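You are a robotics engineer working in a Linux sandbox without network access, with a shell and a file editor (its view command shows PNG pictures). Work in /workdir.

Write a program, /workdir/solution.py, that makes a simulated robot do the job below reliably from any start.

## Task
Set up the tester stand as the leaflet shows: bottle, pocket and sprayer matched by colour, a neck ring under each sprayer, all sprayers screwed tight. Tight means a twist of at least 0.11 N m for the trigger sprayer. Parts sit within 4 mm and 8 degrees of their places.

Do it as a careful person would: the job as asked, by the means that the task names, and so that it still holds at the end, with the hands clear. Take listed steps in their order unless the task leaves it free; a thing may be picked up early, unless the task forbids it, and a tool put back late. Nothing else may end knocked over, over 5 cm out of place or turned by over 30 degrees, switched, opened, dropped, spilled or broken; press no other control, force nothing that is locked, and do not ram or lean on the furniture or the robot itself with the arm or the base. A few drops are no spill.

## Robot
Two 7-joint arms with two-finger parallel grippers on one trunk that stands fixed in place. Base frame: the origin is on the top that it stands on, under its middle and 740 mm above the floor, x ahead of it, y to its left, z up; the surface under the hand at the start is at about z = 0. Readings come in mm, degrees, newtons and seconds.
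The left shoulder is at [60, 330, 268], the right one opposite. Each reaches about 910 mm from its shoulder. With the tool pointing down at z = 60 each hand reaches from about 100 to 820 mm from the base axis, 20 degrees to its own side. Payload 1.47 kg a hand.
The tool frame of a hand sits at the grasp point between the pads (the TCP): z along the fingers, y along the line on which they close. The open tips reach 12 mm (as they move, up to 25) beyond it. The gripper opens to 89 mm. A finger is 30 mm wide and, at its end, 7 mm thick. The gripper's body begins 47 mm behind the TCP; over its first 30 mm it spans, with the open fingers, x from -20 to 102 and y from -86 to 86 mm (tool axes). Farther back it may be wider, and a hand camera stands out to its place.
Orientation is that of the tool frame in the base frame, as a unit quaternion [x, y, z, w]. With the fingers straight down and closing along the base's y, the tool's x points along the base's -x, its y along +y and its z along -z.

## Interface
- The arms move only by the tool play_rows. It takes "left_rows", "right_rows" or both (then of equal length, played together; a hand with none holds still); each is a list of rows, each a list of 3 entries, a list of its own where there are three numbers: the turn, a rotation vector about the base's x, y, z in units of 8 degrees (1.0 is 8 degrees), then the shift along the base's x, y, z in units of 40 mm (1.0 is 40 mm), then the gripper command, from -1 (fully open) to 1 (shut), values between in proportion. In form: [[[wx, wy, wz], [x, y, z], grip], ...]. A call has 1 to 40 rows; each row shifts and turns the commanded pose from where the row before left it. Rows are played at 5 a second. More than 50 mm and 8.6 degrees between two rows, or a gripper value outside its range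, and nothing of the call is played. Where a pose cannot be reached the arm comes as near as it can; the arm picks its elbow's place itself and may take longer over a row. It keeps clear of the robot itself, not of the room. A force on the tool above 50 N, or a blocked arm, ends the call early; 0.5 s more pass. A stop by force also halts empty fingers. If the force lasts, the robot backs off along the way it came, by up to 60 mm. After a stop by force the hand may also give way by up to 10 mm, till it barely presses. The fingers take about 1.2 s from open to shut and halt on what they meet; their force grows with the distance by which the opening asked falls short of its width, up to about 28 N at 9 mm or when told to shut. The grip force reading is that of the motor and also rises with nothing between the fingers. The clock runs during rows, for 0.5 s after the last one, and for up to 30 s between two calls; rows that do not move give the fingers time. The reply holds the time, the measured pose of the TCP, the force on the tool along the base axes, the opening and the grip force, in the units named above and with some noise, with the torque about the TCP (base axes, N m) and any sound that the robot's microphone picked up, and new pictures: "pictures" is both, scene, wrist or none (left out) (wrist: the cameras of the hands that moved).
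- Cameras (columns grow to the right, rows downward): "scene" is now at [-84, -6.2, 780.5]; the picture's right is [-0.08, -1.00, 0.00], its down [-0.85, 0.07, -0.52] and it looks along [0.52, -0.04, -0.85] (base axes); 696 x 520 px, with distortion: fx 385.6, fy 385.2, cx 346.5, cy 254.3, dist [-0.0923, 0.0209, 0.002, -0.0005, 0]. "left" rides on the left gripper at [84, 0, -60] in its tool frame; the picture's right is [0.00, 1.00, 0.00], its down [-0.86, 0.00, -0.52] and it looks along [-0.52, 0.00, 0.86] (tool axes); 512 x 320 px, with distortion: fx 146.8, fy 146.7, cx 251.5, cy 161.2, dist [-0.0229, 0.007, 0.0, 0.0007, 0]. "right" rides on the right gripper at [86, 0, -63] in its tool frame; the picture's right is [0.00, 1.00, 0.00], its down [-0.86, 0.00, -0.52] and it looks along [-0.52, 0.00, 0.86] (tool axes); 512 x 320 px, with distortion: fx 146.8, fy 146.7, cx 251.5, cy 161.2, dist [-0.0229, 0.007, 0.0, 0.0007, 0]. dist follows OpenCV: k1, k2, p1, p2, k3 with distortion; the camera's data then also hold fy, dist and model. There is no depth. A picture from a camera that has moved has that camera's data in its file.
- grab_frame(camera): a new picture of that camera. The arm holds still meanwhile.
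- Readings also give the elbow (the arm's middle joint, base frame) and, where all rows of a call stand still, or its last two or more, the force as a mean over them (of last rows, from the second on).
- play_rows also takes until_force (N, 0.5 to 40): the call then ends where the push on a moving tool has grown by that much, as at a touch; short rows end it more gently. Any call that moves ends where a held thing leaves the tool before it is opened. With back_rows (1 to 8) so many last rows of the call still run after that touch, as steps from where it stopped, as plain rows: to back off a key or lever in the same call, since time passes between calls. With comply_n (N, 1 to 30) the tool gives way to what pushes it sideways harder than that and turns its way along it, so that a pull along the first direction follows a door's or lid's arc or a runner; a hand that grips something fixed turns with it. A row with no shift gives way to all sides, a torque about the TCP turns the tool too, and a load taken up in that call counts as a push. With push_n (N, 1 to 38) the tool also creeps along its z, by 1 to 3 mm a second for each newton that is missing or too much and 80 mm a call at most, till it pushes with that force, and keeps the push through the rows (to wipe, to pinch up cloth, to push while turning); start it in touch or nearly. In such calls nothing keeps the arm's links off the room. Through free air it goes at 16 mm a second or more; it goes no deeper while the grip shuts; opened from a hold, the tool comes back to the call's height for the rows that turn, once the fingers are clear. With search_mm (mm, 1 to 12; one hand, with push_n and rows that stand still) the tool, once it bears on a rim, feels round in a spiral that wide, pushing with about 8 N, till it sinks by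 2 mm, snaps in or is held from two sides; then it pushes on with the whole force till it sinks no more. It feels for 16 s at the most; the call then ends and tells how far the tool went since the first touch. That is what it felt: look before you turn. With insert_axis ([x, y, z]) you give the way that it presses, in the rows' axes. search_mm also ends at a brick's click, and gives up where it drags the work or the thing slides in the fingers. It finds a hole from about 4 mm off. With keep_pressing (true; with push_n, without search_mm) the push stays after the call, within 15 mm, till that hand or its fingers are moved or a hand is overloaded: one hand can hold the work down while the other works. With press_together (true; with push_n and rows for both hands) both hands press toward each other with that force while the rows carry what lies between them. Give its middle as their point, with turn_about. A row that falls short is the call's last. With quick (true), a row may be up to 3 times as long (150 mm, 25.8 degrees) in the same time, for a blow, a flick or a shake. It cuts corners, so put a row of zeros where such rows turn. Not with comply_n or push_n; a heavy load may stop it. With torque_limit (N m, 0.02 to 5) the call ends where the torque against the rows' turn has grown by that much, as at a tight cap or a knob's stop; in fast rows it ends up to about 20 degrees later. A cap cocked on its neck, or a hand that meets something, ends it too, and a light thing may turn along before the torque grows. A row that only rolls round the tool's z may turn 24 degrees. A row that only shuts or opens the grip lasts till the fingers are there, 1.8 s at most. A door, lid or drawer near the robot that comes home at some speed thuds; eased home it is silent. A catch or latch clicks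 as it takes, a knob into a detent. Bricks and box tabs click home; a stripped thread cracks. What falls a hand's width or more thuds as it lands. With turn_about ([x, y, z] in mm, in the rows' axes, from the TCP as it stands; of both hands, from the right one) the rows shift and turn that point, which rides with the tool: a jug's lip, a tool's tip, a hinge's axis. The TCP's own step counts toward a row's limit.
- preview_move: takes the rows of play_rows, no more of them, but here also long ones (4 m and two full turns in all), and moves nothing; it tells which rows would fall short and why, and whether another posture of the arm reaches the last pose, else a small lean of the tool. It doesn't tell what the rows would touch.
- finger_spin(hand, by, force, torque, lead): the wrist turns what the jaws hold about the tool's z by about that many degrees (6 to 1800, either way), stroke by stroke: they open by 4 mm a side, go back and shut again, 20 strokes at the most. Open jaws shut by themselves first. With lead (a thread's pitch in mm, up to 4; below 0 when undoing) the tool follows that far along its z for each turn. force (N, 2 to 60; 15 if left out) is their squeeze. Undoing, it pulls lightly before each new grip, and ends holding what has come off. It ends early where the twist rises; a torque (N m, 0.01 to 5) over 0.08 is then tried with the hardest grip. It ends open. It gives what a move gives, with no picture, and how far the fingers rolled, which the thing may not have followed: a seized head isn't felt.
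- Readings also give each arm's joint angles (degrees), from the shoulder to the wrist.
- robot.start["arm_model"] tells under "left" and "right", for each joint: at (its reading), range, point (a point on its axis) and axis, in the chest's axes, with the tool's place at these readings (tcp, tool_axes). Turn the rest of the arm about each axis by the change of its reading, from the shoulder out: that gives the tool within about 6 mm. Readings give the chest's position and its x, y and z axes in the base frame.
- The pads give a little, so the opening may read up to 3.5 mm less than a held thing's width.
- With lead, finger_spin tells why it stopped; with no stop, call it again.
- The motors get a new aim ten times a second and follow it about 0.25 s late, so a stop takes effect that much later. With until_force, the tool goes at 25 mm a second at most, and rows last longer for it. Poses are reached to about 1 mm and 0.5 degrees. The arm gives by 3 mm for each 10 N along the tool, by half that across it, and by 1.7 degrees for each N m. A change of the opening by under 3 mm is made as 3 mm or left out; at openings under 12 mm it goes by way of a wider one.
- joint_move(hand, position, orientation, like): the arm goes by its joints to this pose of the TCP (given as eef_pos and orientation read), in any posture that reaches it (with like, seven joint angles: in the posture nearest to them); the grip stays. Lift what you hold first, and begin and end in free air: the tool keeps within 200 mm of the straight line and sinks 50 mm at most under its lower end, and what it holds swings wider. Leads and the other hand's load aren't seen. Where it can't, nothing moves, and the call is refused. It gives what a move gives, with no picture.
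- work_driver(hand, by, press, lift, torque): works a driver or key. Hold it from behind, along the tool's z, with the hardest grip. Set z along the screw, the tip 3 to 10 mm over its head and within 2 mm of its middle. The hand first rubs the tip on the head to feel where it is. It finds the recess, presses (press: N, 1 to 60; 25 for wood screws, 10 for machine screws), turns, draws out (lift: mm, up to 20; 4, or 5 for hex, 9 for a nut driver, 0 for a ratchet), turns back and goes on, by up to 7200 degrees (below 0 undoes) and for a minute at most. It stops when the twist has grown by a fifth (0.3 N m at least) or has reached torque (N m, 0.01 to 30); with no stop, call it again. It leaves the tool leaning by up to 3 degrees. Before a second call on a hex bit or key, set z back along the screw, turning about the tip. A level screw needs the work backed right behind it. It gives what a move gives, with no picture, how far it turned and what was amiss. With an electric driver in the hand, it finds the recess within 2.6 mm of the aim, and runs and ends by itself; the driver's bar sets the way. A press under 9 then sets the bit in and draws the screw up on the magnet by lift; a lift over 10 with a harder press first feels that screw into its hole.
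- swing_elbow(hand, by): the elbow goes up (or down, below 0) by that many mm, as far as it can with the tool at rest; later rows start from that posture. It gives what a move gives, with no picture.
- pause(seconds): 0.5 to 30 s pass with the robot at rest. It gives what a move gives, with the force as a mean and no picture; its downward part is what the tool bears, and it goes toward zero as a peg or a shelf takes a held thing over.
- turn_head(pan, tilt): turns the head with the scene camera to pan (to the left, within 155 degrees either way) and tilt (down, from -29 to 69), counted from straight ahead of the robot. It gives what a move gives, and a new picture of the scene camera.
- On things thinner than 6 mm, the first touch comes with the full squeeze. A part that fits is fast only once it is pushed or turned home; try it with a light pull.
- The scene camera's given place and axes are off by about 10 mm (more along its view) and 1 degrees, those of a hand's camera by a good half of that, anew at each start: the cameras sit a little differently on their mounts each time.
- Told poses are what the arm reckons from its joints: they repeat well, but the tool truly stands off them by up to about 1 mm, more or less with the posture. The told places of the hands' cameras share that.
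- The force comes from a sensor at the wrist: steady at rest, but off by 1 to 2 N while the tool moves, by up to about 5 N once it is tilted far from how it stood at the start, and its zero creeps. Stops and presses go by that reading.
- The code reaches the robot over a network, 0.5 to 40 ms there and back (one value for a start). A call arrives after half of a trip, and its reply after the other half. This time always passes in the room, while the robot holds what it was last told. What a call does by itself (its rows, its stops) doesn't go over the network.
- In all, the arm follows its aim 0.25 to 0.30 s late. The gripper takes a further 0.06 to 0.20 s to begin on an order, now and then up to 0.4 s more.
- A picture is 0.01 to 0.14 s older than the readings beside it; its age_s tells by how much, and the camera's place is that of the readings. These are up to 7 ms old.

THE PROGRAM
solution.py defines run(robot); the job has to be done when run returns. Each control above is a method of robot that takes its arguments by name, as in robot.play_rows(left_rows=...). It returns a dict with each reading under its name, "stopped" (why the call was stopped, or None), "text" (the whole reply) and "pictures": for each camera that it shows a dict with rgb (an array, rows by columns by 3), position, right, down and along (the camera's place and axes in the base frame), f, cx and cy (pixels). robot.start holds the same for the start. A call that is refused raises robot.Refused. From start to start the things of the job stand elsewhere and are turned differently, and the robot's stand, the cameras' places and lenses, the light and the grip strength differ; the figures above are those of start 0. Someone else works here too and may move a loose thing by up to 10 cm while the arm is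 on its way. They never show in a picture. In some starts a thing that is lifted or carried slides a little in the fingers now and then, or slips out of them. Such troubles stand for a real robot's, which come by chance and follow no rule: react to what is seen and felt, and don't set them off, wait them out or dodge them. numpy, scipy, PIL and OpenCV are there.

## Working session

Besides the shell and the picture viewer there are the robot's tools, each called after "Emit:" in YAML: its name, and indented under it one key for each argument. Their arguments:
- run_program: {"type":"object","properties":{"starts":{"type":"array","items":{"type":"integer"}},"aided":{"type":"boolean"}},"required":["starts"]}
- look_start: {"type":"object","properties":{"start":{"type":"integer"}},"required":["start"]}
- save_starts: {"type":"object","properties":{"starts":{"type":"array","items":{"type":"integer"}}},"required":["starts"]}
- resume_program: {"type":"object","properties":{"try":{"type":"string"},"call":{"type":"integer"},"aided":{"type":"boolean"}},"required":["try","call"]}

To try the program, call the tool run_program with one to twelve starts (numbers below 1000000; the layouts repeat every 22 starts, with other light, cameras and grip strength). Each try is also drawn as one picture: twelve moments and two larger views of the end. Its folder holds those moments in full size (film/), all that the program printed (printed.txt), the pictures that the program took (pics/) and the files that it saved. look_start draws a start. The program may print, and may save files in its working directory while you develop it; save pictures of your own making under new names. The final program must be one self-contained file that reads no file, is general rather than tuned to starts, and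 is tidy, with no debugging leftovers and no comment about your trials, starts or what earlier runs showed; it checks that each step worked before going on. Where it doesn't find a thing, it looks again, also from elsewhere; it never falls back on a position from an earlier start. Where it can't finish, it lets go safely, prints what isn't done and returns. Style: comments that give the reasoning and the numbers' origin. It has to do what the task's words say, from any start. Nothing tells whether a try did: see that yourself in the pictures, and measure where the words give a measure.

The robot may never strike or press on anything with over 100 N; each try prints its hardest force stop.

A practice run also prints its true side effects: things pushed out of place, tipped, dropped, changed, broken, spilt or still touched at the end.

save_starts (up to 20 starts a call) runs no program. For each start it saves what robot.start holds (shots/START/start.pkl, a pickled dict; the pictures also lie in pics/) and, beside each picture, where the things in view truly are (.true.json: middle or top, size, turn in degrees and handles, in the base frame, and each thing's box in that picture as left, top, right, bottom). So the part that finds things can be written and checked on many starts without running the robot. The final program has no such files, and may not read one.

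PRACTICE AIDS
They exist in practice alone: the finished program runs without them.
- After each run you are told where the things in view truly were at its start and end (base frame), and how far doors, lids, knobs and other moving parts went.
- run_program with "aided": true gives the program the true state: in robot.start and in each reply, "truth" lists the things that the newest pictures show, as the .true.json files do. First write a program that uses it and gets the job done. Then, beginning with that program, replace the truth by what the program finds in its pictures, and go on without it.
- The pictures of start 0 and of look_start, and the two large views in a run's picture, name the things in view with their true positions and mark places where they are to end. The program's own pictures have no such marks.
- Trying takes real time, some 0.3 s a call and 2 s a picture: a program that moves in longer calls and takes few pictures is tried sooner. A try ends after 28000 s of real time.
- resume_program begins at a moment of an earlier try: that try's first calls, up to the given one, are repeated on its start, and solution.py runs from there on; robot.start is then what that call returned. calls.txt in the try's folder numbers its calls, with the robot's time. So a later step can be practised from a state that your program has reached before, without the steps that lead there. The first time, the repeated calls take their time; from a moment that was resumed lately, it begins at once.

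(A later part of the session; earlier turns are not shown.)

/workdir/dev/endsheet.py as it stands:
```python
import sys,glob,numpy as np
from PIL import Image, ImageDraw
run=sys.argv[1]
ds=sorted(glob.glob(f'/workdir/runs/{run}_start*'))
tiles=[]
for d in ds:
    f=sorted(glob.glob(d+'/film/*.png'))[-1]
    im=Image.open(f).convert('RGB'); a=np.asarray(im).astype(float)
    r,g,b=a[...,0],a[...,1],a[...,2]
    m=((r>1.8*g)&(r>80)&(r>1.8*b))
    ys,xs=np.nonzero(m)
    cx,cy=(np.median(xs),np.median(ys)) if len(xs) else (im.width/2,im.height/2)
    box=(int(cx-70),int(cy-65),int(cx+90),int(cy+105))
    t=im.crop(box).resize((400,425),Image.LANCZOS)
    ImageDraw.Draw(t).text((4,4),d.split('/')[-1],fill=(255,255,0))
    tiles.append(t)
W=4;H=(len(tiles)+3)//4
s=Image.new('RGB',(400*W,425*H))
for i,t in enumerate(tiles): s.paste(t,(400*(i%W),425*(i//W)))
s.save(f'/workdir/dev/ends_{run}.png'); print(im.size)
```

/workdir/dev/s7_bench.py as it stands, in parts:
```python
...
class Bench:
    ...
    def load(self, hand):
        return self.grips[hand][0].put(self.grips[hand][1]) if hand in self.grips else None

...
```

Emit:
run_program:
  starts: [150,151,152,153,154,155,156,157,158,159,160,161]

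```text
start 150: the program ran to its end; ended at 1643 s after 910 calls; force stops 0; side effects: none; picture: runs/055_start150/film.png
truly, at the start (base frame, mm): spray bottle middle [384.0, 143.0, 80.0], turned -26.0 degrees; neck ring middle [226.0, -295.0, 9.0], turned 173.0 degrees; spray bottle middle [324.0, 435.0, 80.0], turned -62.0 degrees; neck ring middle [293.0, -369.0, 9.0], turned 10.0 degrees; spray bottle middle [479.0, 225.0, 80.0], turned 136.0 degrees; neck ring middle [176.0, -424.0, 9.0], turned -80.0 degrees; spray bottle middle [311.0, 237.0, 80.0], turned 123.0 degrees; neck ring middle [304.0, -550.0, 9.0], turned -91.0 degrees; square post middle [224.0, -62.0, 8.0], turned -86.0 degrees; tester sign middle [82.0, 202.0, 45.0], turned 51.0 degrees; trigger sprayer middle [422.0, -380.0, 96.0], turned -90.0 degrees; trigger sprayer middle [356.0, -199.0, 17.0], turned -95.0 degrees; trigger sprayer middle [422.0, -440.0, 96.0], turned -90.0 degrees; trigger sprayer middle [422.0, -320.0, 96.0], turned -90.0 degrees
truly, at the end (base frame, mm): spray bottle middle [458.0, 8.0, 118.0], turned -93.0 degrees; neck ring middle [458.0, 7.0, 173.0], turned -142.0 degrees; spray bottle middle [458.0, -109.0, 118.0], turned -93.0 degrees; neck ring middle [458.0, -109.0, 173.0], turned 105.0 degrees; spray bottle middle [342.0, 8.0, 88.0], turned 87.0 degrees; neck ring middle [343.0, 9.0, 143.0], turned 6.0 degrees; spray bottle middle [342.0, -108.0, 88.0], turned 87.0 degrees; neck ring middle [342.0, -107.0, 143.0], turned 17.0 degrees; square post middle [400.0, -50.0, 133.0], turned -90.0 degrees; tester sign middle [400.0, -50.0, 283.0], turned -89.0 degrees; trigger sprayer middle [450.0, 8.0, 158.0], turned -88.0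 degrees; trigger sprayer middle [450.0, -109.0, 158.0], turned -87.0 degrees; trigger sprayer middle [334.0, 8.0, 128.0], turned -87.0 degrees; trigger sprayer middle [334.0, -109.0, 128.0], turned -87.0 degrees

start 151: the program ran to its end; ended at 1596 s after 851 calls; force stops 0; side effects: none; picture: runs/055_start151/film.png
truly, at the start (base frame, mm): spray bottle middle [202.0, 363.0, 80.0], turned 122.0 degrees; neck ring middle [221.0, -63.0, 9.0], turned 174.0 degrees; spray bottle middle [365.0, 513.0, 80.0], turned 154.0 degrees; neck ring middle [266.0, -175.0, 9.0], turned 140.0 degrees; spray bottle middle [349.0, 334.0, 80.0], turned 10.0 degrees; neck ring middle [111.0, -99.0, 9.0], turned -71.0 degrees; spray bottle middle [393.0, 418.0, 80.0], turned -68.0 degrees; neck ring middle [141.0, -222.0, 9.0], turned -175.0 degrees; square post middle [169.0, 80.0, 8.0], turned -96.0 degrees; trigger sprayer middle [372.0, -230.0, 96.0], turned -90.0 degrees; trigger sprayer middle [390.0, -44.0, 23.0], turned -24.0 degrees; trigger sprayer middle [334.0, -322.0, 18.0], turned -93.0 degrees; trigger sprayer middle [372.0, -170.0, 96.0], turned -90.0 degrees; leaflet middle [588.0, 549.0, 133.0], turned -89.0 degrees
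truly, at the end (base frame, mm): spray bottle middle [408.0, 158.0, 118.0], turned 87.0 degrees; neck ring middle [408.0, 157.0, 173.0], turned -88.0 degrees; spray bottle middle [408.0, 41.0, 118.0], turned 87.0 degrees; neck ring middle [408.0, 40.0, 173.0], turned 97.0 degrees; spray bottle middle [292.0, 158.0, 88.0], turned -93.0 degrees; neck ring middle [293.0, 159.0, 143.0], turned -96.0 degrees; spray bottle middle [292.0, 42.0, 88.0], turned -93.0 degrees; neck ring middle [292.0, 41.0, 143.0], turned -163.0 degrees; square post middle [350.0, 100.0, 133.0], turned -90.0 degrees; tester sign middle [351.0, 100.0, 283.0], turned 90.0 degrees; trigger sprayer middle [400.0, 158.0, 158.0], turned -88.0 degrees; trigger sprayer middle [400.0, 41.0, 158.0], turned -88.0 degrees; trigger sprayer middle [284.0, 159.0, 128.0], turned -90.0 degrees; trigger sprayer middle [284.0, 42.0, 128.0], turned -88.0 degrees

start 152: the program ran to its end; ended at 1563 s after 838 calls; force stops 0; side effects: none; picture: runs/055_start152/film.png
truly, at the start (base frame, mm): spray bottle middle [403.0, 251.0, 80.0], turned 62.0 degrees; neck ring middle [234.0, -126.0, 9.0], turned 41.0 degrees; spray bottle middle [350.0, 547.0, 80.0], turned 48.0 degrees; neck ring middle [253.0, -256.0, 9.0], turned 77.0 degrees; spray bottle middle [326.0, 266.0, 80.0], turned -100.0 degrees; neck ring middle [322.0, -137.0, 9.0], turned -58.0 degrees; spray bottle middle [310.0, 386.0, 80.0], turned 47.0 degrees; neck ring middle [146.0, -267.0, 9.0], turned -51.0 degrees; square post middle [228.0, 60.0, 8.0], turned -101.0 degrees; tester sign middle [494.0, 357.0, 45.0], turned -93.0 degrees; trigger sprayer middle [422.0, -280.0, 96.0], turned -90.0 degrees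; trigger sprayer middle [449.0, -116.0, 18.0], turned 163.0 degrees; trigger sprayer middle [415.0, -424.0, 15.0], turned -131.0 degrees; trigger sprayer middle [422.0, -220.0, 96.0], turned -90.0 degrees; leaflet middle [655.0, 459.0, 133.0], turned -92.0 degrees
truly, at the end (base frame, mm): spray bottle middle [458.0, 108.0, 118.0], turned 87.0 degrees; neck ring middle [457.0, -9.0, 173.0], turned 17.0 degrees; spray bottle middle [458.0, -8.0, 118.0], turned -93.0 degrees; neck ring middle [341.0, 108.0, 143.0], turned 97.0 degrees; spray bottle middle [342.0, 108.0, 88.0], turned -93.0 degrees; neck ring middle [459.0, 109.0, 173.0], turned 26.0 degrees; spray bottle middle [342.0, -8.0, 88.0], turned -93.0 degrees; neck ring middle [342.0, -8.0, 143.0], turned -25.0 degrees; square post middle [400.0, 50.0, 133.0], turned -90.0 degrees; tester sign middle [400.0, 50.0, 283.0], turned 90.0 degrees; trigger sprayer middle [450.0, 108.0, 158.0], turned -91.0 degrees; trigger sprayer middle [450.0, -9.0, 158.0], turned -89.0 degrees; trigger sprayer middle [334.0, 109.0, 128.0], turned -93.0 degrees; trigger sprayer middle [334.0, -8.0, 128.0], turned -89.0 degrees

start 153: the program ran to its end; ended at 1606 s after 819 calls; force stops 0; side effects: none; picture: runs/055_start153/film.png
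truly, at the start (base frame, mm): spray bottle middle [370.0, 149.0, 80.0], turned 95.0 degrees; neck ring middle [332.0, -212.0, 9.0], turned -88.0 degrees; spray bottle middle [395.0, 398.0, 80.0], turned -40.0 degrees; neck ring middle [271.0, -286.0, 9.0], turned 166.0 degrees; spray bottle middle [460.0, 136.0, 80.0], turned -54.0 degrees; neck ring middle [199.0, -333.0, 9.0], turned -160.0 degrees; spray bottle middle [452.0, 251.0, 80.0], turned -120.0 degrees; neck ring middle [197.0, -457.0, 9.0], turned 29.0 degrees; square post middle [236.0, -106.0, 8.0], turned -113.0 degrees; tester sign middle [172.0, 95.0, 45.0], turned 16.0 degrees; trigger sprayer middle [422.0, -380.0, 96.0], turned -90.0 degrees; trigger sprayer middle [467.0, -172.0, 18.0], turned -24.0 degrees; trigger sprayer middle [502.0, -480.0, 18.0], turned -132.0 degrees; trigger sprayer middle [508.0, -354.0, 18.0], turned 9.0 degrees; leaflet middle [670.0, 237.0, 133.0], turned -94.0 degrees
truly, at the end (base frame, mm): spray bottle middle [458.0, 8.0, 118.0], turned 87.0 degrees; neck ring middle [457.0, 9.0, 173.0], turned -95.0 degrees; spray bottle middle [458.0, -108.0, 118.0], turned -93.0 degrees; neck ring middle [459.0, -108.0, 173.0], turned 145.0 degrees; spray bottle middle [342.0, 8.0, 88.0], turned -93.0 degrees; neck ring middle [342.0, 7.0, 143.0], turned -125.0 degrees; spray bottle middle [342.0, -108.0, 88.0], turned -93.0 degrees; neck ring middle [342.0, -109.0, 143.0], turned 121.0 degrees; square post middle [400.0, -50.0, 133.0], turned 90.0 degrees; tester sign middle [400.0, -50.0, 283.0], turned 90.0 degrees; trigger sprayer middle [450.0, 8.0, 158.0], turned -90.0 degrees; trigger sprayer middle [450.0, -108.0, 158.0], turned -90.0 degrees; trigger sprayer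 middle [334.0, 7.0, 128.0], turned -88.0 degrees; trigger sprayer middle [334.0, -109.0, 128.0], turned -87.0 degrees

start 154: the program ran to its end; ended at 1793 s after 1017 calls; force stops 0; side effects: none; picture: runs/055_start154/film.png
truly, at the start (base frame, mm): spray bottle middle [362.0, 150.0, 80.0], turned 9.0 degrees; neck ring middle [199.0, -247.0, 9.0], turned -180.0 degrees; spray bottle middle [381.0, 350.0, 80.0], turned -119.0 degrees; neck ring middle [317.0, -308.0, 9.0], turned -59.0 degrees; spray bottle middle [448.0, 240.0, 80.0], turned -176.0 degrees; neck ring middle [277.0, -377.0, 9.0], turned -93.0 degrees; spray bottle middle [228.0, 248.0, 80.0], turned -109.0 degrees; neck ring middle [337.0, -449.0, 9.0], turned 16.0 degrees; square post middle [258.0, -16.0, 8.0], turned -104.0 degrees; tester sign middle [505.0, 360.0, 45.0], turned -123.0 degrees; trigger sprayer middle [531.0, -331.0, 18.0], turned -164.0 degrees; trigger sprayer middle [412.0, -192.0, 17.0], turned 88.0 degrees; trigger sprayer middle [422.0, -440.0, 96.0], turned -90.0 degrees; trigger sprayer middle [422.0, -320.0, 96.0], turned -90.0 degrees
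truly, at the end (base frame, mm): spray bottle middle [458.0, 7.0, 118.0], turned 88.0 degrees; neck ring middle [458.0, -107.0, 173.0], turned 174.0 degrees; spray bottle middle [458.0, -108.0, 118.0], turned -92.0 degrees; neck ring middle [459.0, 7.0, 173.0], turned -85.0 degrees; spray bottle middle [342.0, 8.0, 88.0], turned 87.0 degrees; neck ring middle [342.0, 9.0, 143.0], turned 16.0 degrees; spray bottle middle [342.0, -108.0, 88.0], turned -93.0 degrees; neck ring middle [342.0, -108.0, 143.0], turned 152.0 degrees; square post middle [400.0, -50.0, 133.0], turned 90.0 degrees; tester sign middle [400.0, -51.0, 283.0], turned 90.0 degrees; trigger sprayer middle [450.0, 7.0, 158.0], turned -87.0 degrees; trigger sprayer middle [450.0, -109.0, 158.0], turned -87.0 degrees; trigger sprayer middle [334.0, 8.0, 128.0], turned -88.0 degrees; trigger sprayer middle [334.0, -109.0, 128.0], turned -88.0 degrees

start 155: the program ran to its end; ended at 1631 s after 834 calls; force stops 0; side effects: none; picture: runs/055_start155/film.png
truly, at the start (base frame, mm): spray bottle middle [309.0, 147.0, 80.0], turned 60.0 degrees; neck ring middle [338.0, -225.0, 9.0], turned -7.0 degrees; spray bottle middle [357.0, 445.0, 80.0], turned 164.0 degrees; neck ring middle [331.0, -306.0, 9.0], turned -151.0 degrees; spray bottle middle [420.0, 136.0, 80.0], turned -134.0 degrees; neck ring middle [269.0, -378.0, 9.0], turned 62.0 degrees; spray bottle middle [329.0, 294.0, 80.0], turned -141.0 degrees; neck ring middle [299.0, -489.0, 9.0], turned 43.0 degrees; square post middle [220.0, 15.0, 8.0], turned -86.0 degrees; tester sign middle [85.0, 181.0, 45.0], turned 49.0 degrees; trigger sprayer middle [354.0, -371.0, 18.0], turned -61.0 degrees;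 trigger sprayer middle [442.0, -209.0, 21.0], turned 148.0 degrees; trigger sprayer middle [410.0, -527.0, 18.0], turned 169.0 degrees; trigger sprayer middle [506.0, -315.0, 18.0], turned -58.0 degrees
truly, at the end (base frame, mm): spray bottle middle [458.0, 7.0, 118.0], turned 87.0 degrees; neck ring middle [457.0, 8.0, 173.0], turned 9.0 degrees; spray bottle middle [458.0, -108.0, 118.0], turned 87.0 degrees; neck ring middle [457.0, -108.0, 173.0], turned 173.0 degrees; spray bottle middle [342.0, 8.0, 88.0], turned -93.0 degrees; neck ring middle [342.0, 7.0, 143.0], turned 144.0 degrees; spray bottle middle [342.0, -108.0, 88.0], turned 87.0 degrees; neck ring middle [342.0, -109.0, 143.0], turned 105.0 degrees; square post middle [400.0, -50.0, 133.0], turned 0.0 degrees; tester sign middle [400.0, -50.0, 283.0], turned 90.0 degrees; trigger sprayer middle [450.0, 7.0, 158.0], turned -88.0 degrees; trigger sprayer middle [450.0, -108.0, 158.0], turned -87.0 degrees; trigger sprayer middle [334.0, 8.0, 128.0], turned -90.0 degrees; trigger sprayer middle [334.0, -108.0, 128.0], turned -90.0 degrees

start 156: the program ran to its end; ended at 1596 s after 833 calls; force stops 0; side effects: none; picture: runs/055_start156/film.png
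truly, at the start (base frame, mm): spray bottle middle [339.0, 250.0, 80.0], turned -114.0 degrees; neck ring middle [303.0, -175.0, 9.0], turned 32.0 degrees; spray bottle middle [360.0, 452.0, 80.0], turned -162.0 degrees; neck ring middle [233.0, -251.0, 9.0], turned 99.0 degrees; spray bottle middle [514.0, 249.0, 80.0], turned -63.0 degrees; neck ring middle [196.0, -361.0, 9.0], turned -167.0 degrees; spray bottle middle [238.0, 328.0, 80.0], turned -32.0 degrees; neck ring middle [321.0, -372.0, 9.0], turned 54.0 degrees; square post middle [240.0, 25.0, 8.0], turned -91.0 degrees; tester sign middle [143.0, 102.0, 45.0], turned -102.0 degrees; trigger sprayer middle [323.0, -293.0, 18.0], turned 5.0 degrees; trigger sprayer middle [411.0, -120.0, 18.0], turned 168.0 degrees; trigger sprayer middle [427.0, -433.0, 15.0], turned -120.0 degrees; trigger sprayer middle [422.0, -220.0, 96.0], turned -90.0 degrees; leaflet middle [667.0, 441.0, 133.0], turned -89.0 degrees
truly, at the end (base frame, mm): spray bottle middle [458.0, 108.0, 118.0], turned -93.0 degrees; neck ring middle [458.0, 107.0, 173.0], turned 68.0 degrees; spray bottle middle [458.0, -8.0, 118.0], turned 87.0 degrees; neck ring middle [457.0, -9.0, 173.0], turned 110.0 degrees; spray bottle middle [342.0, 107.0, 88.0], turned -93.0 degrees; neck ring middle [341.0, -8.0, 143.0], turned -97.0 degrees; spray bottle middle [342.0, -8.0, 88.0], turned -93.0 degrees; neck ring middle [342.0, 108.0, 143.0], turned 124.0 degrees; square post middle [400.0, 50.0, 133.0], turned 90.0 degrees; tester sign middle [401.0, 49.0, 283.0], turned -90.0 degrees; trigger sprayer middle [450.0, 108.0, 158.0], turned -92.0 degrees; trigger sprayer middle [450.0, -8.0, 158.0], turned -91.0 degrees; trigger sprayer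 middle [334.0, 107.0, 128.0], turned -90.0 degrees; trigger sprayer middle [334.0, -8.0, 128.0], turned -90.0 degrees

start 157: the program ran to its end; ended at 1692 s after 936 calls; force stops 0; side effects: none; picture: runs/055_start157/film.png
truly, at the start (base frame, mm): spray bottle middle [302.0, 161.0, 80.0], turned 113.0 degrees; neck ring middle [338.0, -193.0, 9.0], turned -120.0 degrees; spray bottle middle [415.0, 324.0, 80.0], turned 88.0 degrees; neck ring middle [247.0, -269.0, 9.0], turned 94.0 degrees; spray bottle middle [443.0, 159.0, 80.0], turned 76.0 degrees; neck ring middle [170.0, -417.0, 9.0], turned -95.0 degrees; spray bottle middle [286.0, 277.0, 80.0], turned -68.0 degrees; neck ring middle [268.0, -458.0, 9.0], turned -64.0 degrees; square post middle [229.0, -108.0, 8.0], turned -81.0 degrees; tester sign middle [196.0, 289.0, 45.0], turned 66.0 degrees; trigger sprayer middle [422.0, -380.0, 96.0], turned -90.0 degrees; trigger sprayer middle [422.0, -260.0, 96.0], turned -90.0 degrees; trigger sprayer middle [405.0, -477.0, 18.0], turned -130.0 degrees; trigger sprayer middle [422.0, -320.0, 96.0], turned -90.0 degrees; leaflet middle [677.0, 302.0, 133.0], turned -90.0 degrees
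truly, at the end (base frame, mm): spray bottle middle [458.0, 8.0, 118.0], turned 87.0 degrees; neck ring middle [459.0, 9.0, 173.0], turned -132.0 degrees; spray bottle middle [458.0, -108.0, 118.0], turned 87.0 degrees; neck ring middle [457.0, -108.0, 173.0], turned 90.0 degrees; spray bottle middle [342.0, 8.0, 88.0], turned 87.0 degrees; neck ring middle [343.0, 8.0, 143.0], turned -17.0 degrees; spray bottle middle [342.0, -108.0, 88.0], turned -93.0 degrees; neck ring middle [341.0, -108.0, 143.0], turned 46.0 degrees; square post middle [400.0, -50.0, 133.0], turned -90.0 degrees; tester sign middle [400.0, -50.0, 283.0], turned 90.0 degrees; trigger sprayer middle [450.0, 8.0, 158.0], turned -88.0 degrees; trigger sprayer middle [450.0, -108.0, 158.0], turned -87.0 degrees; trigger sprayer middle [334.0, 8.0, 128.0], turned -89.0 degrees; trigger sprayer middle [334.0, -108.0, 128.0], turned -87.0 degrees

start 158: the program ran to its end; ended at 1547 s after 830 calls; force stops 0; side effects: none; picture: runs/055_start158/film.png
truly, at the start (base frame, mm): spray bottle middle [312.0, 524.0, 80.0], turned -54.0 degrees; neck ring middle [181.0, 90.0, 9.0], turned 80.0 degrees; spray bottle middle [365.0, 616.0, 80.0], turned -142.0 degrees; neck ring middle [292.0, -30.0, 9.0], turned -48.0 degrees; spray bottle middle [402.0, 442.0, 80.0], turned -54.0 degrees; neck ring middle [133.0, -52.0, 9.0], turned 107.0 degrees; spray bottle middle [252.0, 656.0, 80.0], turned 143.0 degrees; neck ring middle [329.0, -309.0, 9.0], turned -174.0 degrees; square post middle [255.0, 269.0, 8.0], turned -115.0 degrees; tester sign middle [155.0, 552.0, 45.0], turned -115.0 degrees; trigger sprayer middle [422.0, -80.0, 96.0], turned -90.0 degrees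; trigger sprayer middle [422.0, 40.0, 96.0], turned -90.0 degrees; trigger sprayer middle [443.0, -289.0, 18.0], turned 162.0 degrees; trigger sprayer middle [422.0, -20.0, 96.0], turned -90.0 degrees
truly, at the end (base frame, mm): spray bottle middle [458.0, 308.0, 118.0], turned -93.0 degrees; neck ring middle [458.0, 308.0, 173.0], turned 139.0 degrees; spray bottle middle [458.0, 192.0, 118.0], turned 87.0 degrees; neck ring middle [459.0, 192.0, 173.0], turned -41.0 degrees; spray bottle middle [342.0, 308.0, 88.0], turned -93.0 degrees; neck ring middle [341.0, 309.0, 143.0], turned 22.0 degrees; spray bottle middle [342.0, 192.0, 88.0], turned 87.0 degrees; neck ring middle [342.0, 193.0, 143.0], turned -127.0 degrees; square post middle [400.0, 250.0, 133.0], turned -90.0 degrees; tester sign middle [401.0, 251.0, 283.0], turned 90.0 degrees; trigger sprayer middle [450.0, 307.0, 158.0], turned -88.0 degrees; trigger sprayer middle [450.0, 193.0, 158.0], turned -93.0 degrees; trigger sprayer middle [334.0, 309.0, 128.0], turned -91.0 degrees; trigger sprayer middle [334.0, 192.0, 128.0], turned -90.0 degrees

start 159: the program ran to its end; ended at 1706 s after 897 calls; force stops 0; side effects: none; picture: runs/055_start159/film.png
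truly, at the start (base frame, mm): spray bottle middle [366.0, 196.0, 80.0], turned 152.0 degrees; neck ring middle [299.0, -146.0, 9.0], turned -78.0 degrees; spray bottle middle [461.0, 402.0, 80.0], turned -123.0 degrees; neck ring middle [130.0, -89.0, 9.0], turned -105.0 degrees; spray bottle middle [502.0, 245.0, 80.0], turned -62.0 degrees; neck ring middle [93.0, -234.0, 9.0], turned -24.0 degrees; spray bottle middle [255.0, 297.0, 80.0], turned -92.0 degrees; neck ring middle [259.0, -317.0, 9.0], turned 119.0 degrees; square post middle [230.0, 52.0, 8.0], turned -107.0 degrees; tester sign middle [233.0, 406.0, 45.0], turned -162.0 degrees; trigger sprayer middle [409.0, -307.0, 18.0], turned 127.0 degrees; trigger sprayer middle [422.0, -160.0, 96.0], turned -90.0 degrees; trigger sprayer middle [400.0, -443.0, 18.0], turned 166.0 degrees; trigger sprayer middle [422.0, -220.0, 96.0], turned -90.0 degrees; leaflet middle [670.0, 484.0, 133.0], turned -88.0 degrees
truly, at the end (base frame, mm): spray bottle middle [458.0, 107.0, 118.0], turned 87.0 degrees; neck ring middle [457.0, 108.0, 173.0], turned -99.0 degrees; spray bottle middle [458.0, -8.0, 118.0], turned -93.0 degrees; neck ring middle [457.0, -9.0, 173.0], turned -130.0 degrees; spray bottle middle [342.0, 108.0, 88.0], turned -93.0 degrees; neck ring middle [342.0, 108.0, 143.0], turned -45.0 degrees; spray bottle middle [342.0, -8.0, 88.0], turned -93.0 degrees; neck ring middle [341.0, -7.0, 143.0], turned 123.0 degrees; square post middle [400.0, 50.0, 133.0], turned -90.0 degrees; tester sign middle [400.0, 50.0, 283.0], turned 90.0 degrees; trigger sprayer middle [450.0, 107.0, 158.0], turned -88.0 degrees; trigger sprayer middle [450.0, -8.0, 158.0], turned -90.0 degrees; trigger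 sprayer middle [334.0, 108.0, 128.0], turned -87.0 degrees; trigger sprayer middle [334.0, -8.0, 128.0], turned -88.0 degrees

start 160: the program ran to its end; ended at 1584 s after 859 calls; force stops 0; side effects: none; picture: runs/055_start160/film.png
truly, at the start (base frame, mm): spray bottle middle [276.0, 282.0, 80.0], turned -28.0 degrees; neck ring middle [232.0, -106.0, 9.0], turned 157.0 degrees; spray bottle middle [265.0, 560.0, 80.0], turned -130.0 degrees; neck ring middle [269.0, -183.0, 9.0], turned 73.0 degrees; spray bottle middle [375.0, 336.0, 80.0], turned -65.0 degrees; neck ring middle [192.0, -252.0, 9.0], turned -70.0 degrees; spray bottle middle [369.0, 446.0, 80.0], turned -104.0 degrees; neck ring middle [178.0, -363.0, 9.0], turned -145.0 degrees; square post middle [167.0, 114.0, 8.0], turned -118.0 degrees; tester sign middle [183.0, 430.0, 45.0], turned 42.0 degrees; trigger sprayer middle [372.0, -230.0, 96.0], turned -90.0 degrees; trigger sprayer middle [372.0, -110.0, 96.0], turned -90.0 degrees; trigger sprayer middle [304.0, -357.0, 18.0], turned -42.0 degrees; trigger sprayer middle [372.0, -170.0, 96.0], turned -90.0 degrees; leaflet middle [537.0, 550.0, 133.0], turned -94.0 degrees
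truly, at the end (base frame, mm): spray bottle middle [408.0, 158.0, 118.0], turned -93.0 degrees; neck ring middle [408.0, 159.0, 173.0], turned -154.0 degrees; spray bottle middle [408.0, 42.0, 118.0], turned 87.0 degrees; neck ring middle [408.0, 41.0, 173.0], turned 11.0 degrees; spray bottle middle [292.0, 158.0, 88.0], turned -93.0 degrees; neck ring middle [292.0, 159.0, 143.0], turned -7.0 degrees; spray bottle middle [292.0, 42.0, 88.0], turned -93.0 degrees; neck ring middle [292.0, 43.0, 143.0], turned -68.0 degrees; square post middle [350.0, 100.0, 133.0], turned -90.0 degrees; tester sign middle [351.0, 100.0, 283.0], turned -89.0 degrees; trigger sprayer middle [400.0, 158.0, 158.0], turned -89.0 degrees; trigger sprayer middle [400.0, 41.0, 158.0], turned -88.0 degrees; trigger sprayer middle [284.0, 158.0, 128.0], turned -88.0 degrees; trigger sprayer middle [284.0, 41.0, 128.0], turned -88.0 degrees

start 161: the program ran to its end; ended at 1787 s after 1048 calls; force stops 0; side effects: none; picture: runs/055_start161/film.png
truly, at the start (base frame, mm): spray bottle middle [273.0, 175.0, 80.0], turned 95.0 degrees; neck ring middle [347.0, -247.0, 9.0], turned -93.0 degrees; spray bottle middle [509.0, 337.0, 80.0], turned 62.0 degrees; neck ring middle [207.0, -244.0, 9.0], turned -62.0 degrees; spray bottle middle [519.0, 103.0, 80.0], turned 139.0 degrees; neck ring middle [335.0, -392.0, 9.0], turned 170.0 degrees; spray bottle middle [402.0, 183.0, 80.0], turned 41.0 degrees; neck ring middle [153.0, -459.0, 9.0], turned 49.0 degrees; square post middle [212.0, -72.0, 8.0], turned -82.0 degrees; tester sign middle [409.0, 396.0, 45.0], turned -122.0 degrees; trigger sprayer middle [422.0, -380.0, 96.0], turned -90.0 degrees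; trigger sprayer middle [452.0, -179.0, 20.0], turned -90.0 degrees; trigger sprayer middle [422.0, -440.0, 96.0], turned -90.0 degrees; trigger sprayer middle [422.0, -320.0, 96.0], turned -90.0 degrees
truly, at the end (base frame, mm): spray bottle middle [458.0, 8.0, 118.0], turned 87.0 degrees; neck ring middle [458.0, 8.0, 173.0], turned 139.0 degrees; spray bottle middle [458.0, -108.0, 118.0], turned 87.0 degrees; neck ring middle [457.0, -108.0, 173.0], turned -57.0 degrees; spray bottle middle [342.0, 8.0, 88.0], turned 87.0 degrees; neck ring middle [341.0, 9.0, 143.0], turned -21.0 degrees; spray bottle middle [342.0, -108.0, 88.0], turned 87.0 degrees; neck ring middle [343.0, -109.0, 143.0], turned 122.0 degrees; square post middle [400.0, -50.0, 133.0], turned -90.0 degrees; tester sign middle [400.0, -50.0, 283.0], turned 90.0 degrees; trigger sprayer middle [450.0, 8.0, 158.0], turned -89.0 degrees; trigger sprayer middle [450.0, -108.0, 158.0], turned -87.0 degrees; trigger sprayer middle [334.0, 8.0, 128.0], turned -88.0 degrees; trigger sprayer middle [334.0, -108.0, 128.0], turned -90.0 degrees
```

```bash
cd /workdir; python dev/endsheet.py 055; ls runs/055_start150 | head -20; for d in runs/055_start*; do echo "== $d: $(cat $d/printed.txt | head -5)"; awk '{t=$2; if ($4=="pause" && t-p>1.8) print; p=t}' $d/calls.txt | cut -c1-100; done; cmp solution.py dev/old/v15/final.py && echo same
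```

```text
(640, 400)
calls.txt
film
film.png
pics
printed.txt
solution.py
== runs/055_start150: 
907 1637.4 s pause
== runs/055_start151: 
849 1591.1 s pause
== runs/055_start152: 
836 1557.6 s pause
== runs/055_start153: 
815 1598.2 s pause
== runs/055_start154: 
1015 1787.7 s pause
== runs/055_start155: 
832 1625.5 s pause
== runs/055_start156: 
831 1590.2 s pause
== runs/055_start157: 
929 1682.8 s pause
== runs/055_start158: 
828 1541.9 s pause
== runs/055_start159: 
233 432.1 s pause
895 1701.1 s pause
== runs/055_start160: 
857 1579.1 s pause
== runs/055_start161: 
1046 1782.9 s pause
same
```

View /workdir/dev/ends_055.png

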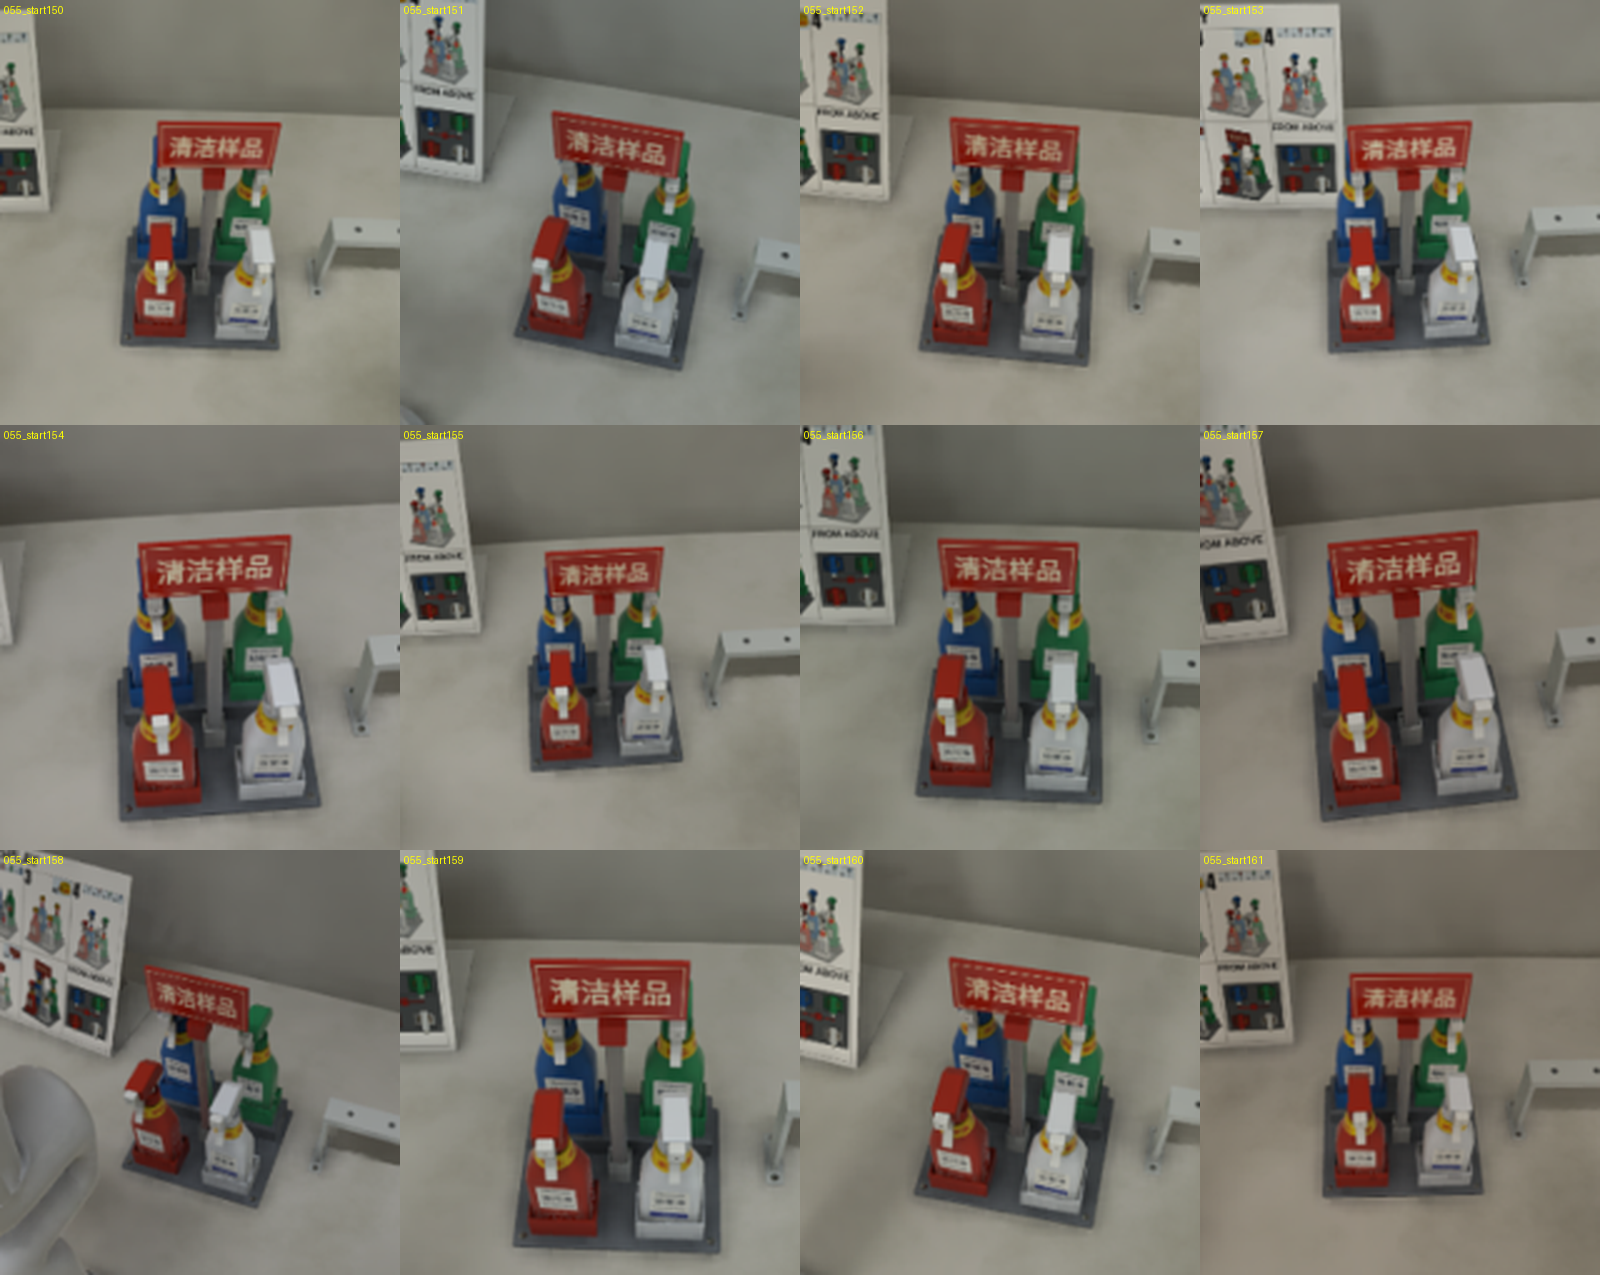

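```bash
cd /workdir; sed -n 205,250p runs/055_start159/calls.txt | cut -c1-220; ls runs/055_start159/pics | sed -n 1,400p | grep png | awk 'NR>30 && NR<75' | tr '\n' ' '; for d in runs/055_start*; do echo $d $(grep -c . $d/calls.txt) $(awk '{print $4}' $d/calls.txt | sort | uniq -c | tr '\n' ' '); done
```

```text
205 384.7 s play_rows
206 386.4 s play_rows
207 389.5 s play_rows
208 391.6 s joint_move
209 393.1 s play_rows
210 393.1 s grab_frame
211 394.8 s play_rows
212 395.9 s play_rows
213 396.9 s pause
214 397.9 s pause
215 398.9 s pause
216 399.9 s pause
217 403.4 s play_rows
218 405.0 s play_rows
219 406.8 s play_rows
220 406.8 s grab_frame
221 411.6 s play_rows
222 413.0 s joint_move
223 414.3 s joint_move
224 416.2 s joint_move
225 418.4 s play_rows
226 418.4 s grab_frame
227 420.3 s play_rows
228 421.4 s play_rows
229 424.4 s play_rows
230 426.1 s play_rows
231 427.8 s play_rows
232 429.5 s play_rows
233 432.1 s pause
234 437.0 s play_rows
235 439.0 s play_rows
236 439.0 s grab_frame
237 443.6 s play_rows
238 445.9 s play_rows
239 447.4 s joint_move
240 448.9 s joint_move
241 451.1 s play_rows
242 451.1 s grab_frame
243 453.0 s play_rows
244 454.1 s play_rows
245 457.1 s play_rows
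246 458.8 s play_rows
247 460.6 s play_rows
248 463.4 s play_rows
249 465.7 s joint_move
250 467.3 s joint_move
188_left.png 200_left.png 208_right.png 219_right.png 229_right.png 235_right.png 245_right.png 255_right.png 262_right.png 273_right.png 279_right.png 290_right.png 300_right.png 306_right.png 315_right.png 326_right.png 329_right.png 343_left.png 347_right.png 352_left.png 357_right.png 448_right.png 452_right.png 468_left.png 488_right.png 493_left.png 570_left.png 576_right.png 590_left.png 594_right.png 674_right.png 681_right.png 708_right.png 721_left.png 739_right.png 745_left.png 839_left.png 843_left.png 860_right.png 886_left.png 894_right.png 908_left.png 915_right.png 918_right.png runs/055_start150 910 80 grab_frame 214 joint_move 161 pause 455 play_rows
runs/055_start151 851 70 grab_frame 175 joint_move 157 pause 449 play_rows
runs/055_start152 838 68 grab_frame 187 joint_move 145 pause 438 play_rows
runs/055_start153 819 69 grab_frame 179 joint_move 129 pause 442 play_rows
runs/055_start154 1017 81 grab_frame 195 joint_move 225 pause 516 play_rows
runs/055_start155 834 70 grab_frame 201 joint_move 125 pause 438 play_rows
runs/055_start156 833 70 grab_frame 178 joint_move 137 pause 448 play_rows
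runs/055_start157 934 71 grab_frame 188 joint_move 185 pause 490 play_rows
runs/055_start158 830 68 grab_frame 159 joint_move 157 pause 446 play_rows
runs/055_start159 897 75 grab_frame 206 joint_move 146 pause 470 play_rows
runs/055_start160 859 69 grab_frame 162 joint_move 165 pause 463 play_rows
runs/055_start161 1048 80 grab_frame 160 joint_move 273 pause 535 play_rows
```

View /workdir/runs/055_start159/film.png

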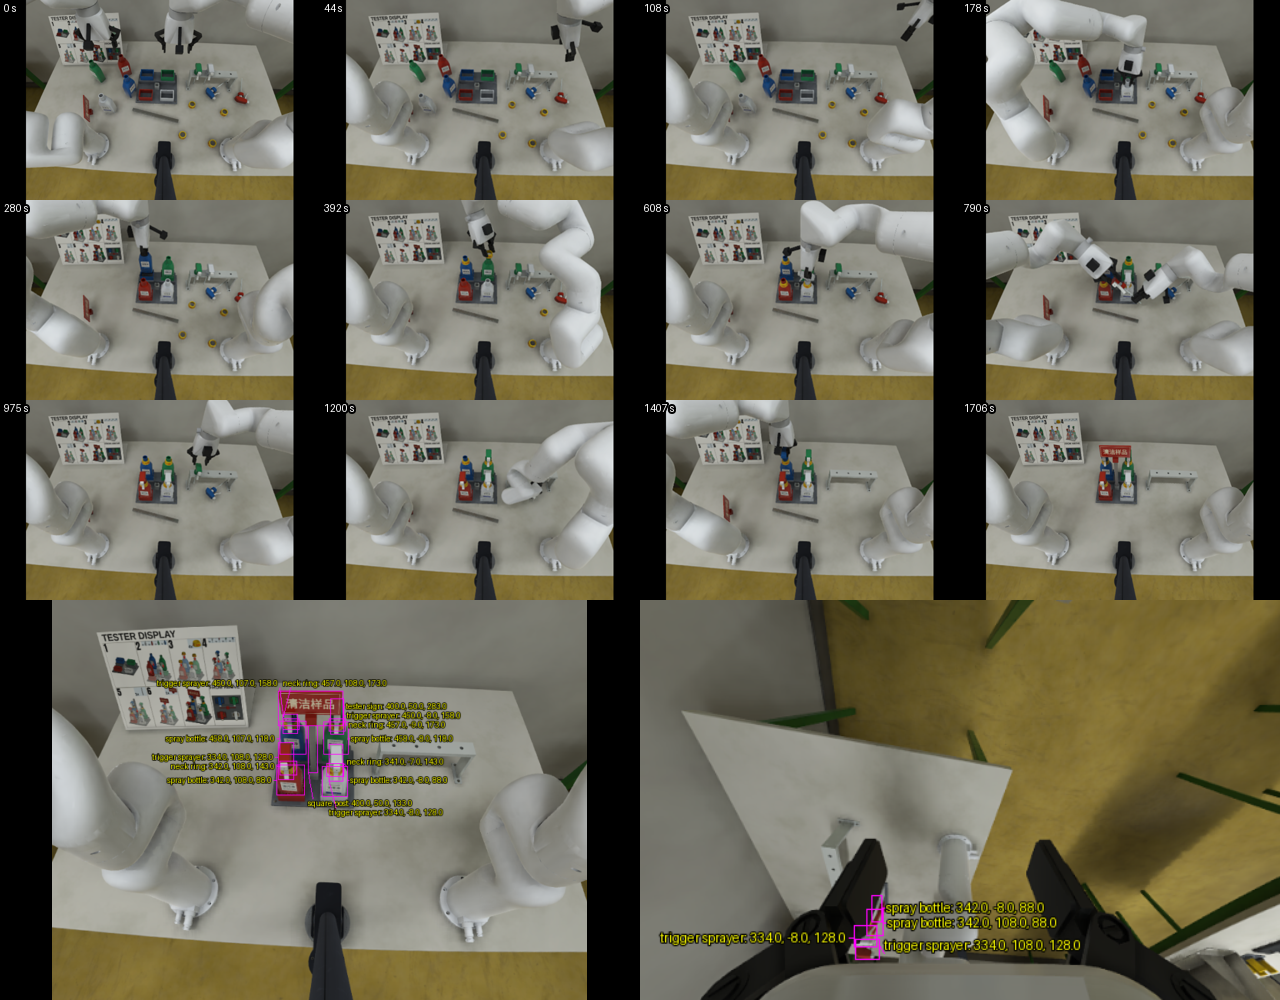

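```bash
cd /workdir; python - <<'E'
import json,glob
from PIL import Image,ImageDraw
d='runs/055_start159/pics/'
ns=['235','245','255','262','273','279']
W=Image.new('RGB',(512*3,640))
for i,n in enumerate(ns):
    im=Image.open(d+n+'_right.png').convert('RGB'); ImageDraw.Draw(im).text((4,4),n,fill='yellow'); W.paste(im,(512*(i%3),320*(i//3)))
    j=json.load(open(d+n+'_right.json')); print(n,{k:j[k] for k in j if k in('position','time','age_s')})
W.save('dev/tmp_159.png')
E
```

```text
235 {'position': [191.8, 46.7, 116.7], 'age_s': 0.013}
245 {'position': [536.7, 70.7, 257.0], 'age_s': 0.027}
255 {'position': [558.9, 89.5, 261.0], 'age_s': 0.018}
262 {'position': [132.9, -90.4, 117.3], 'age_s': 0.034}
273 {'position': [93.0, -83.3, 118.0], 'age_s': 0.044}
279 {'position': [122.5, -22.8, 116.6], 'age_s': 0.025}
```

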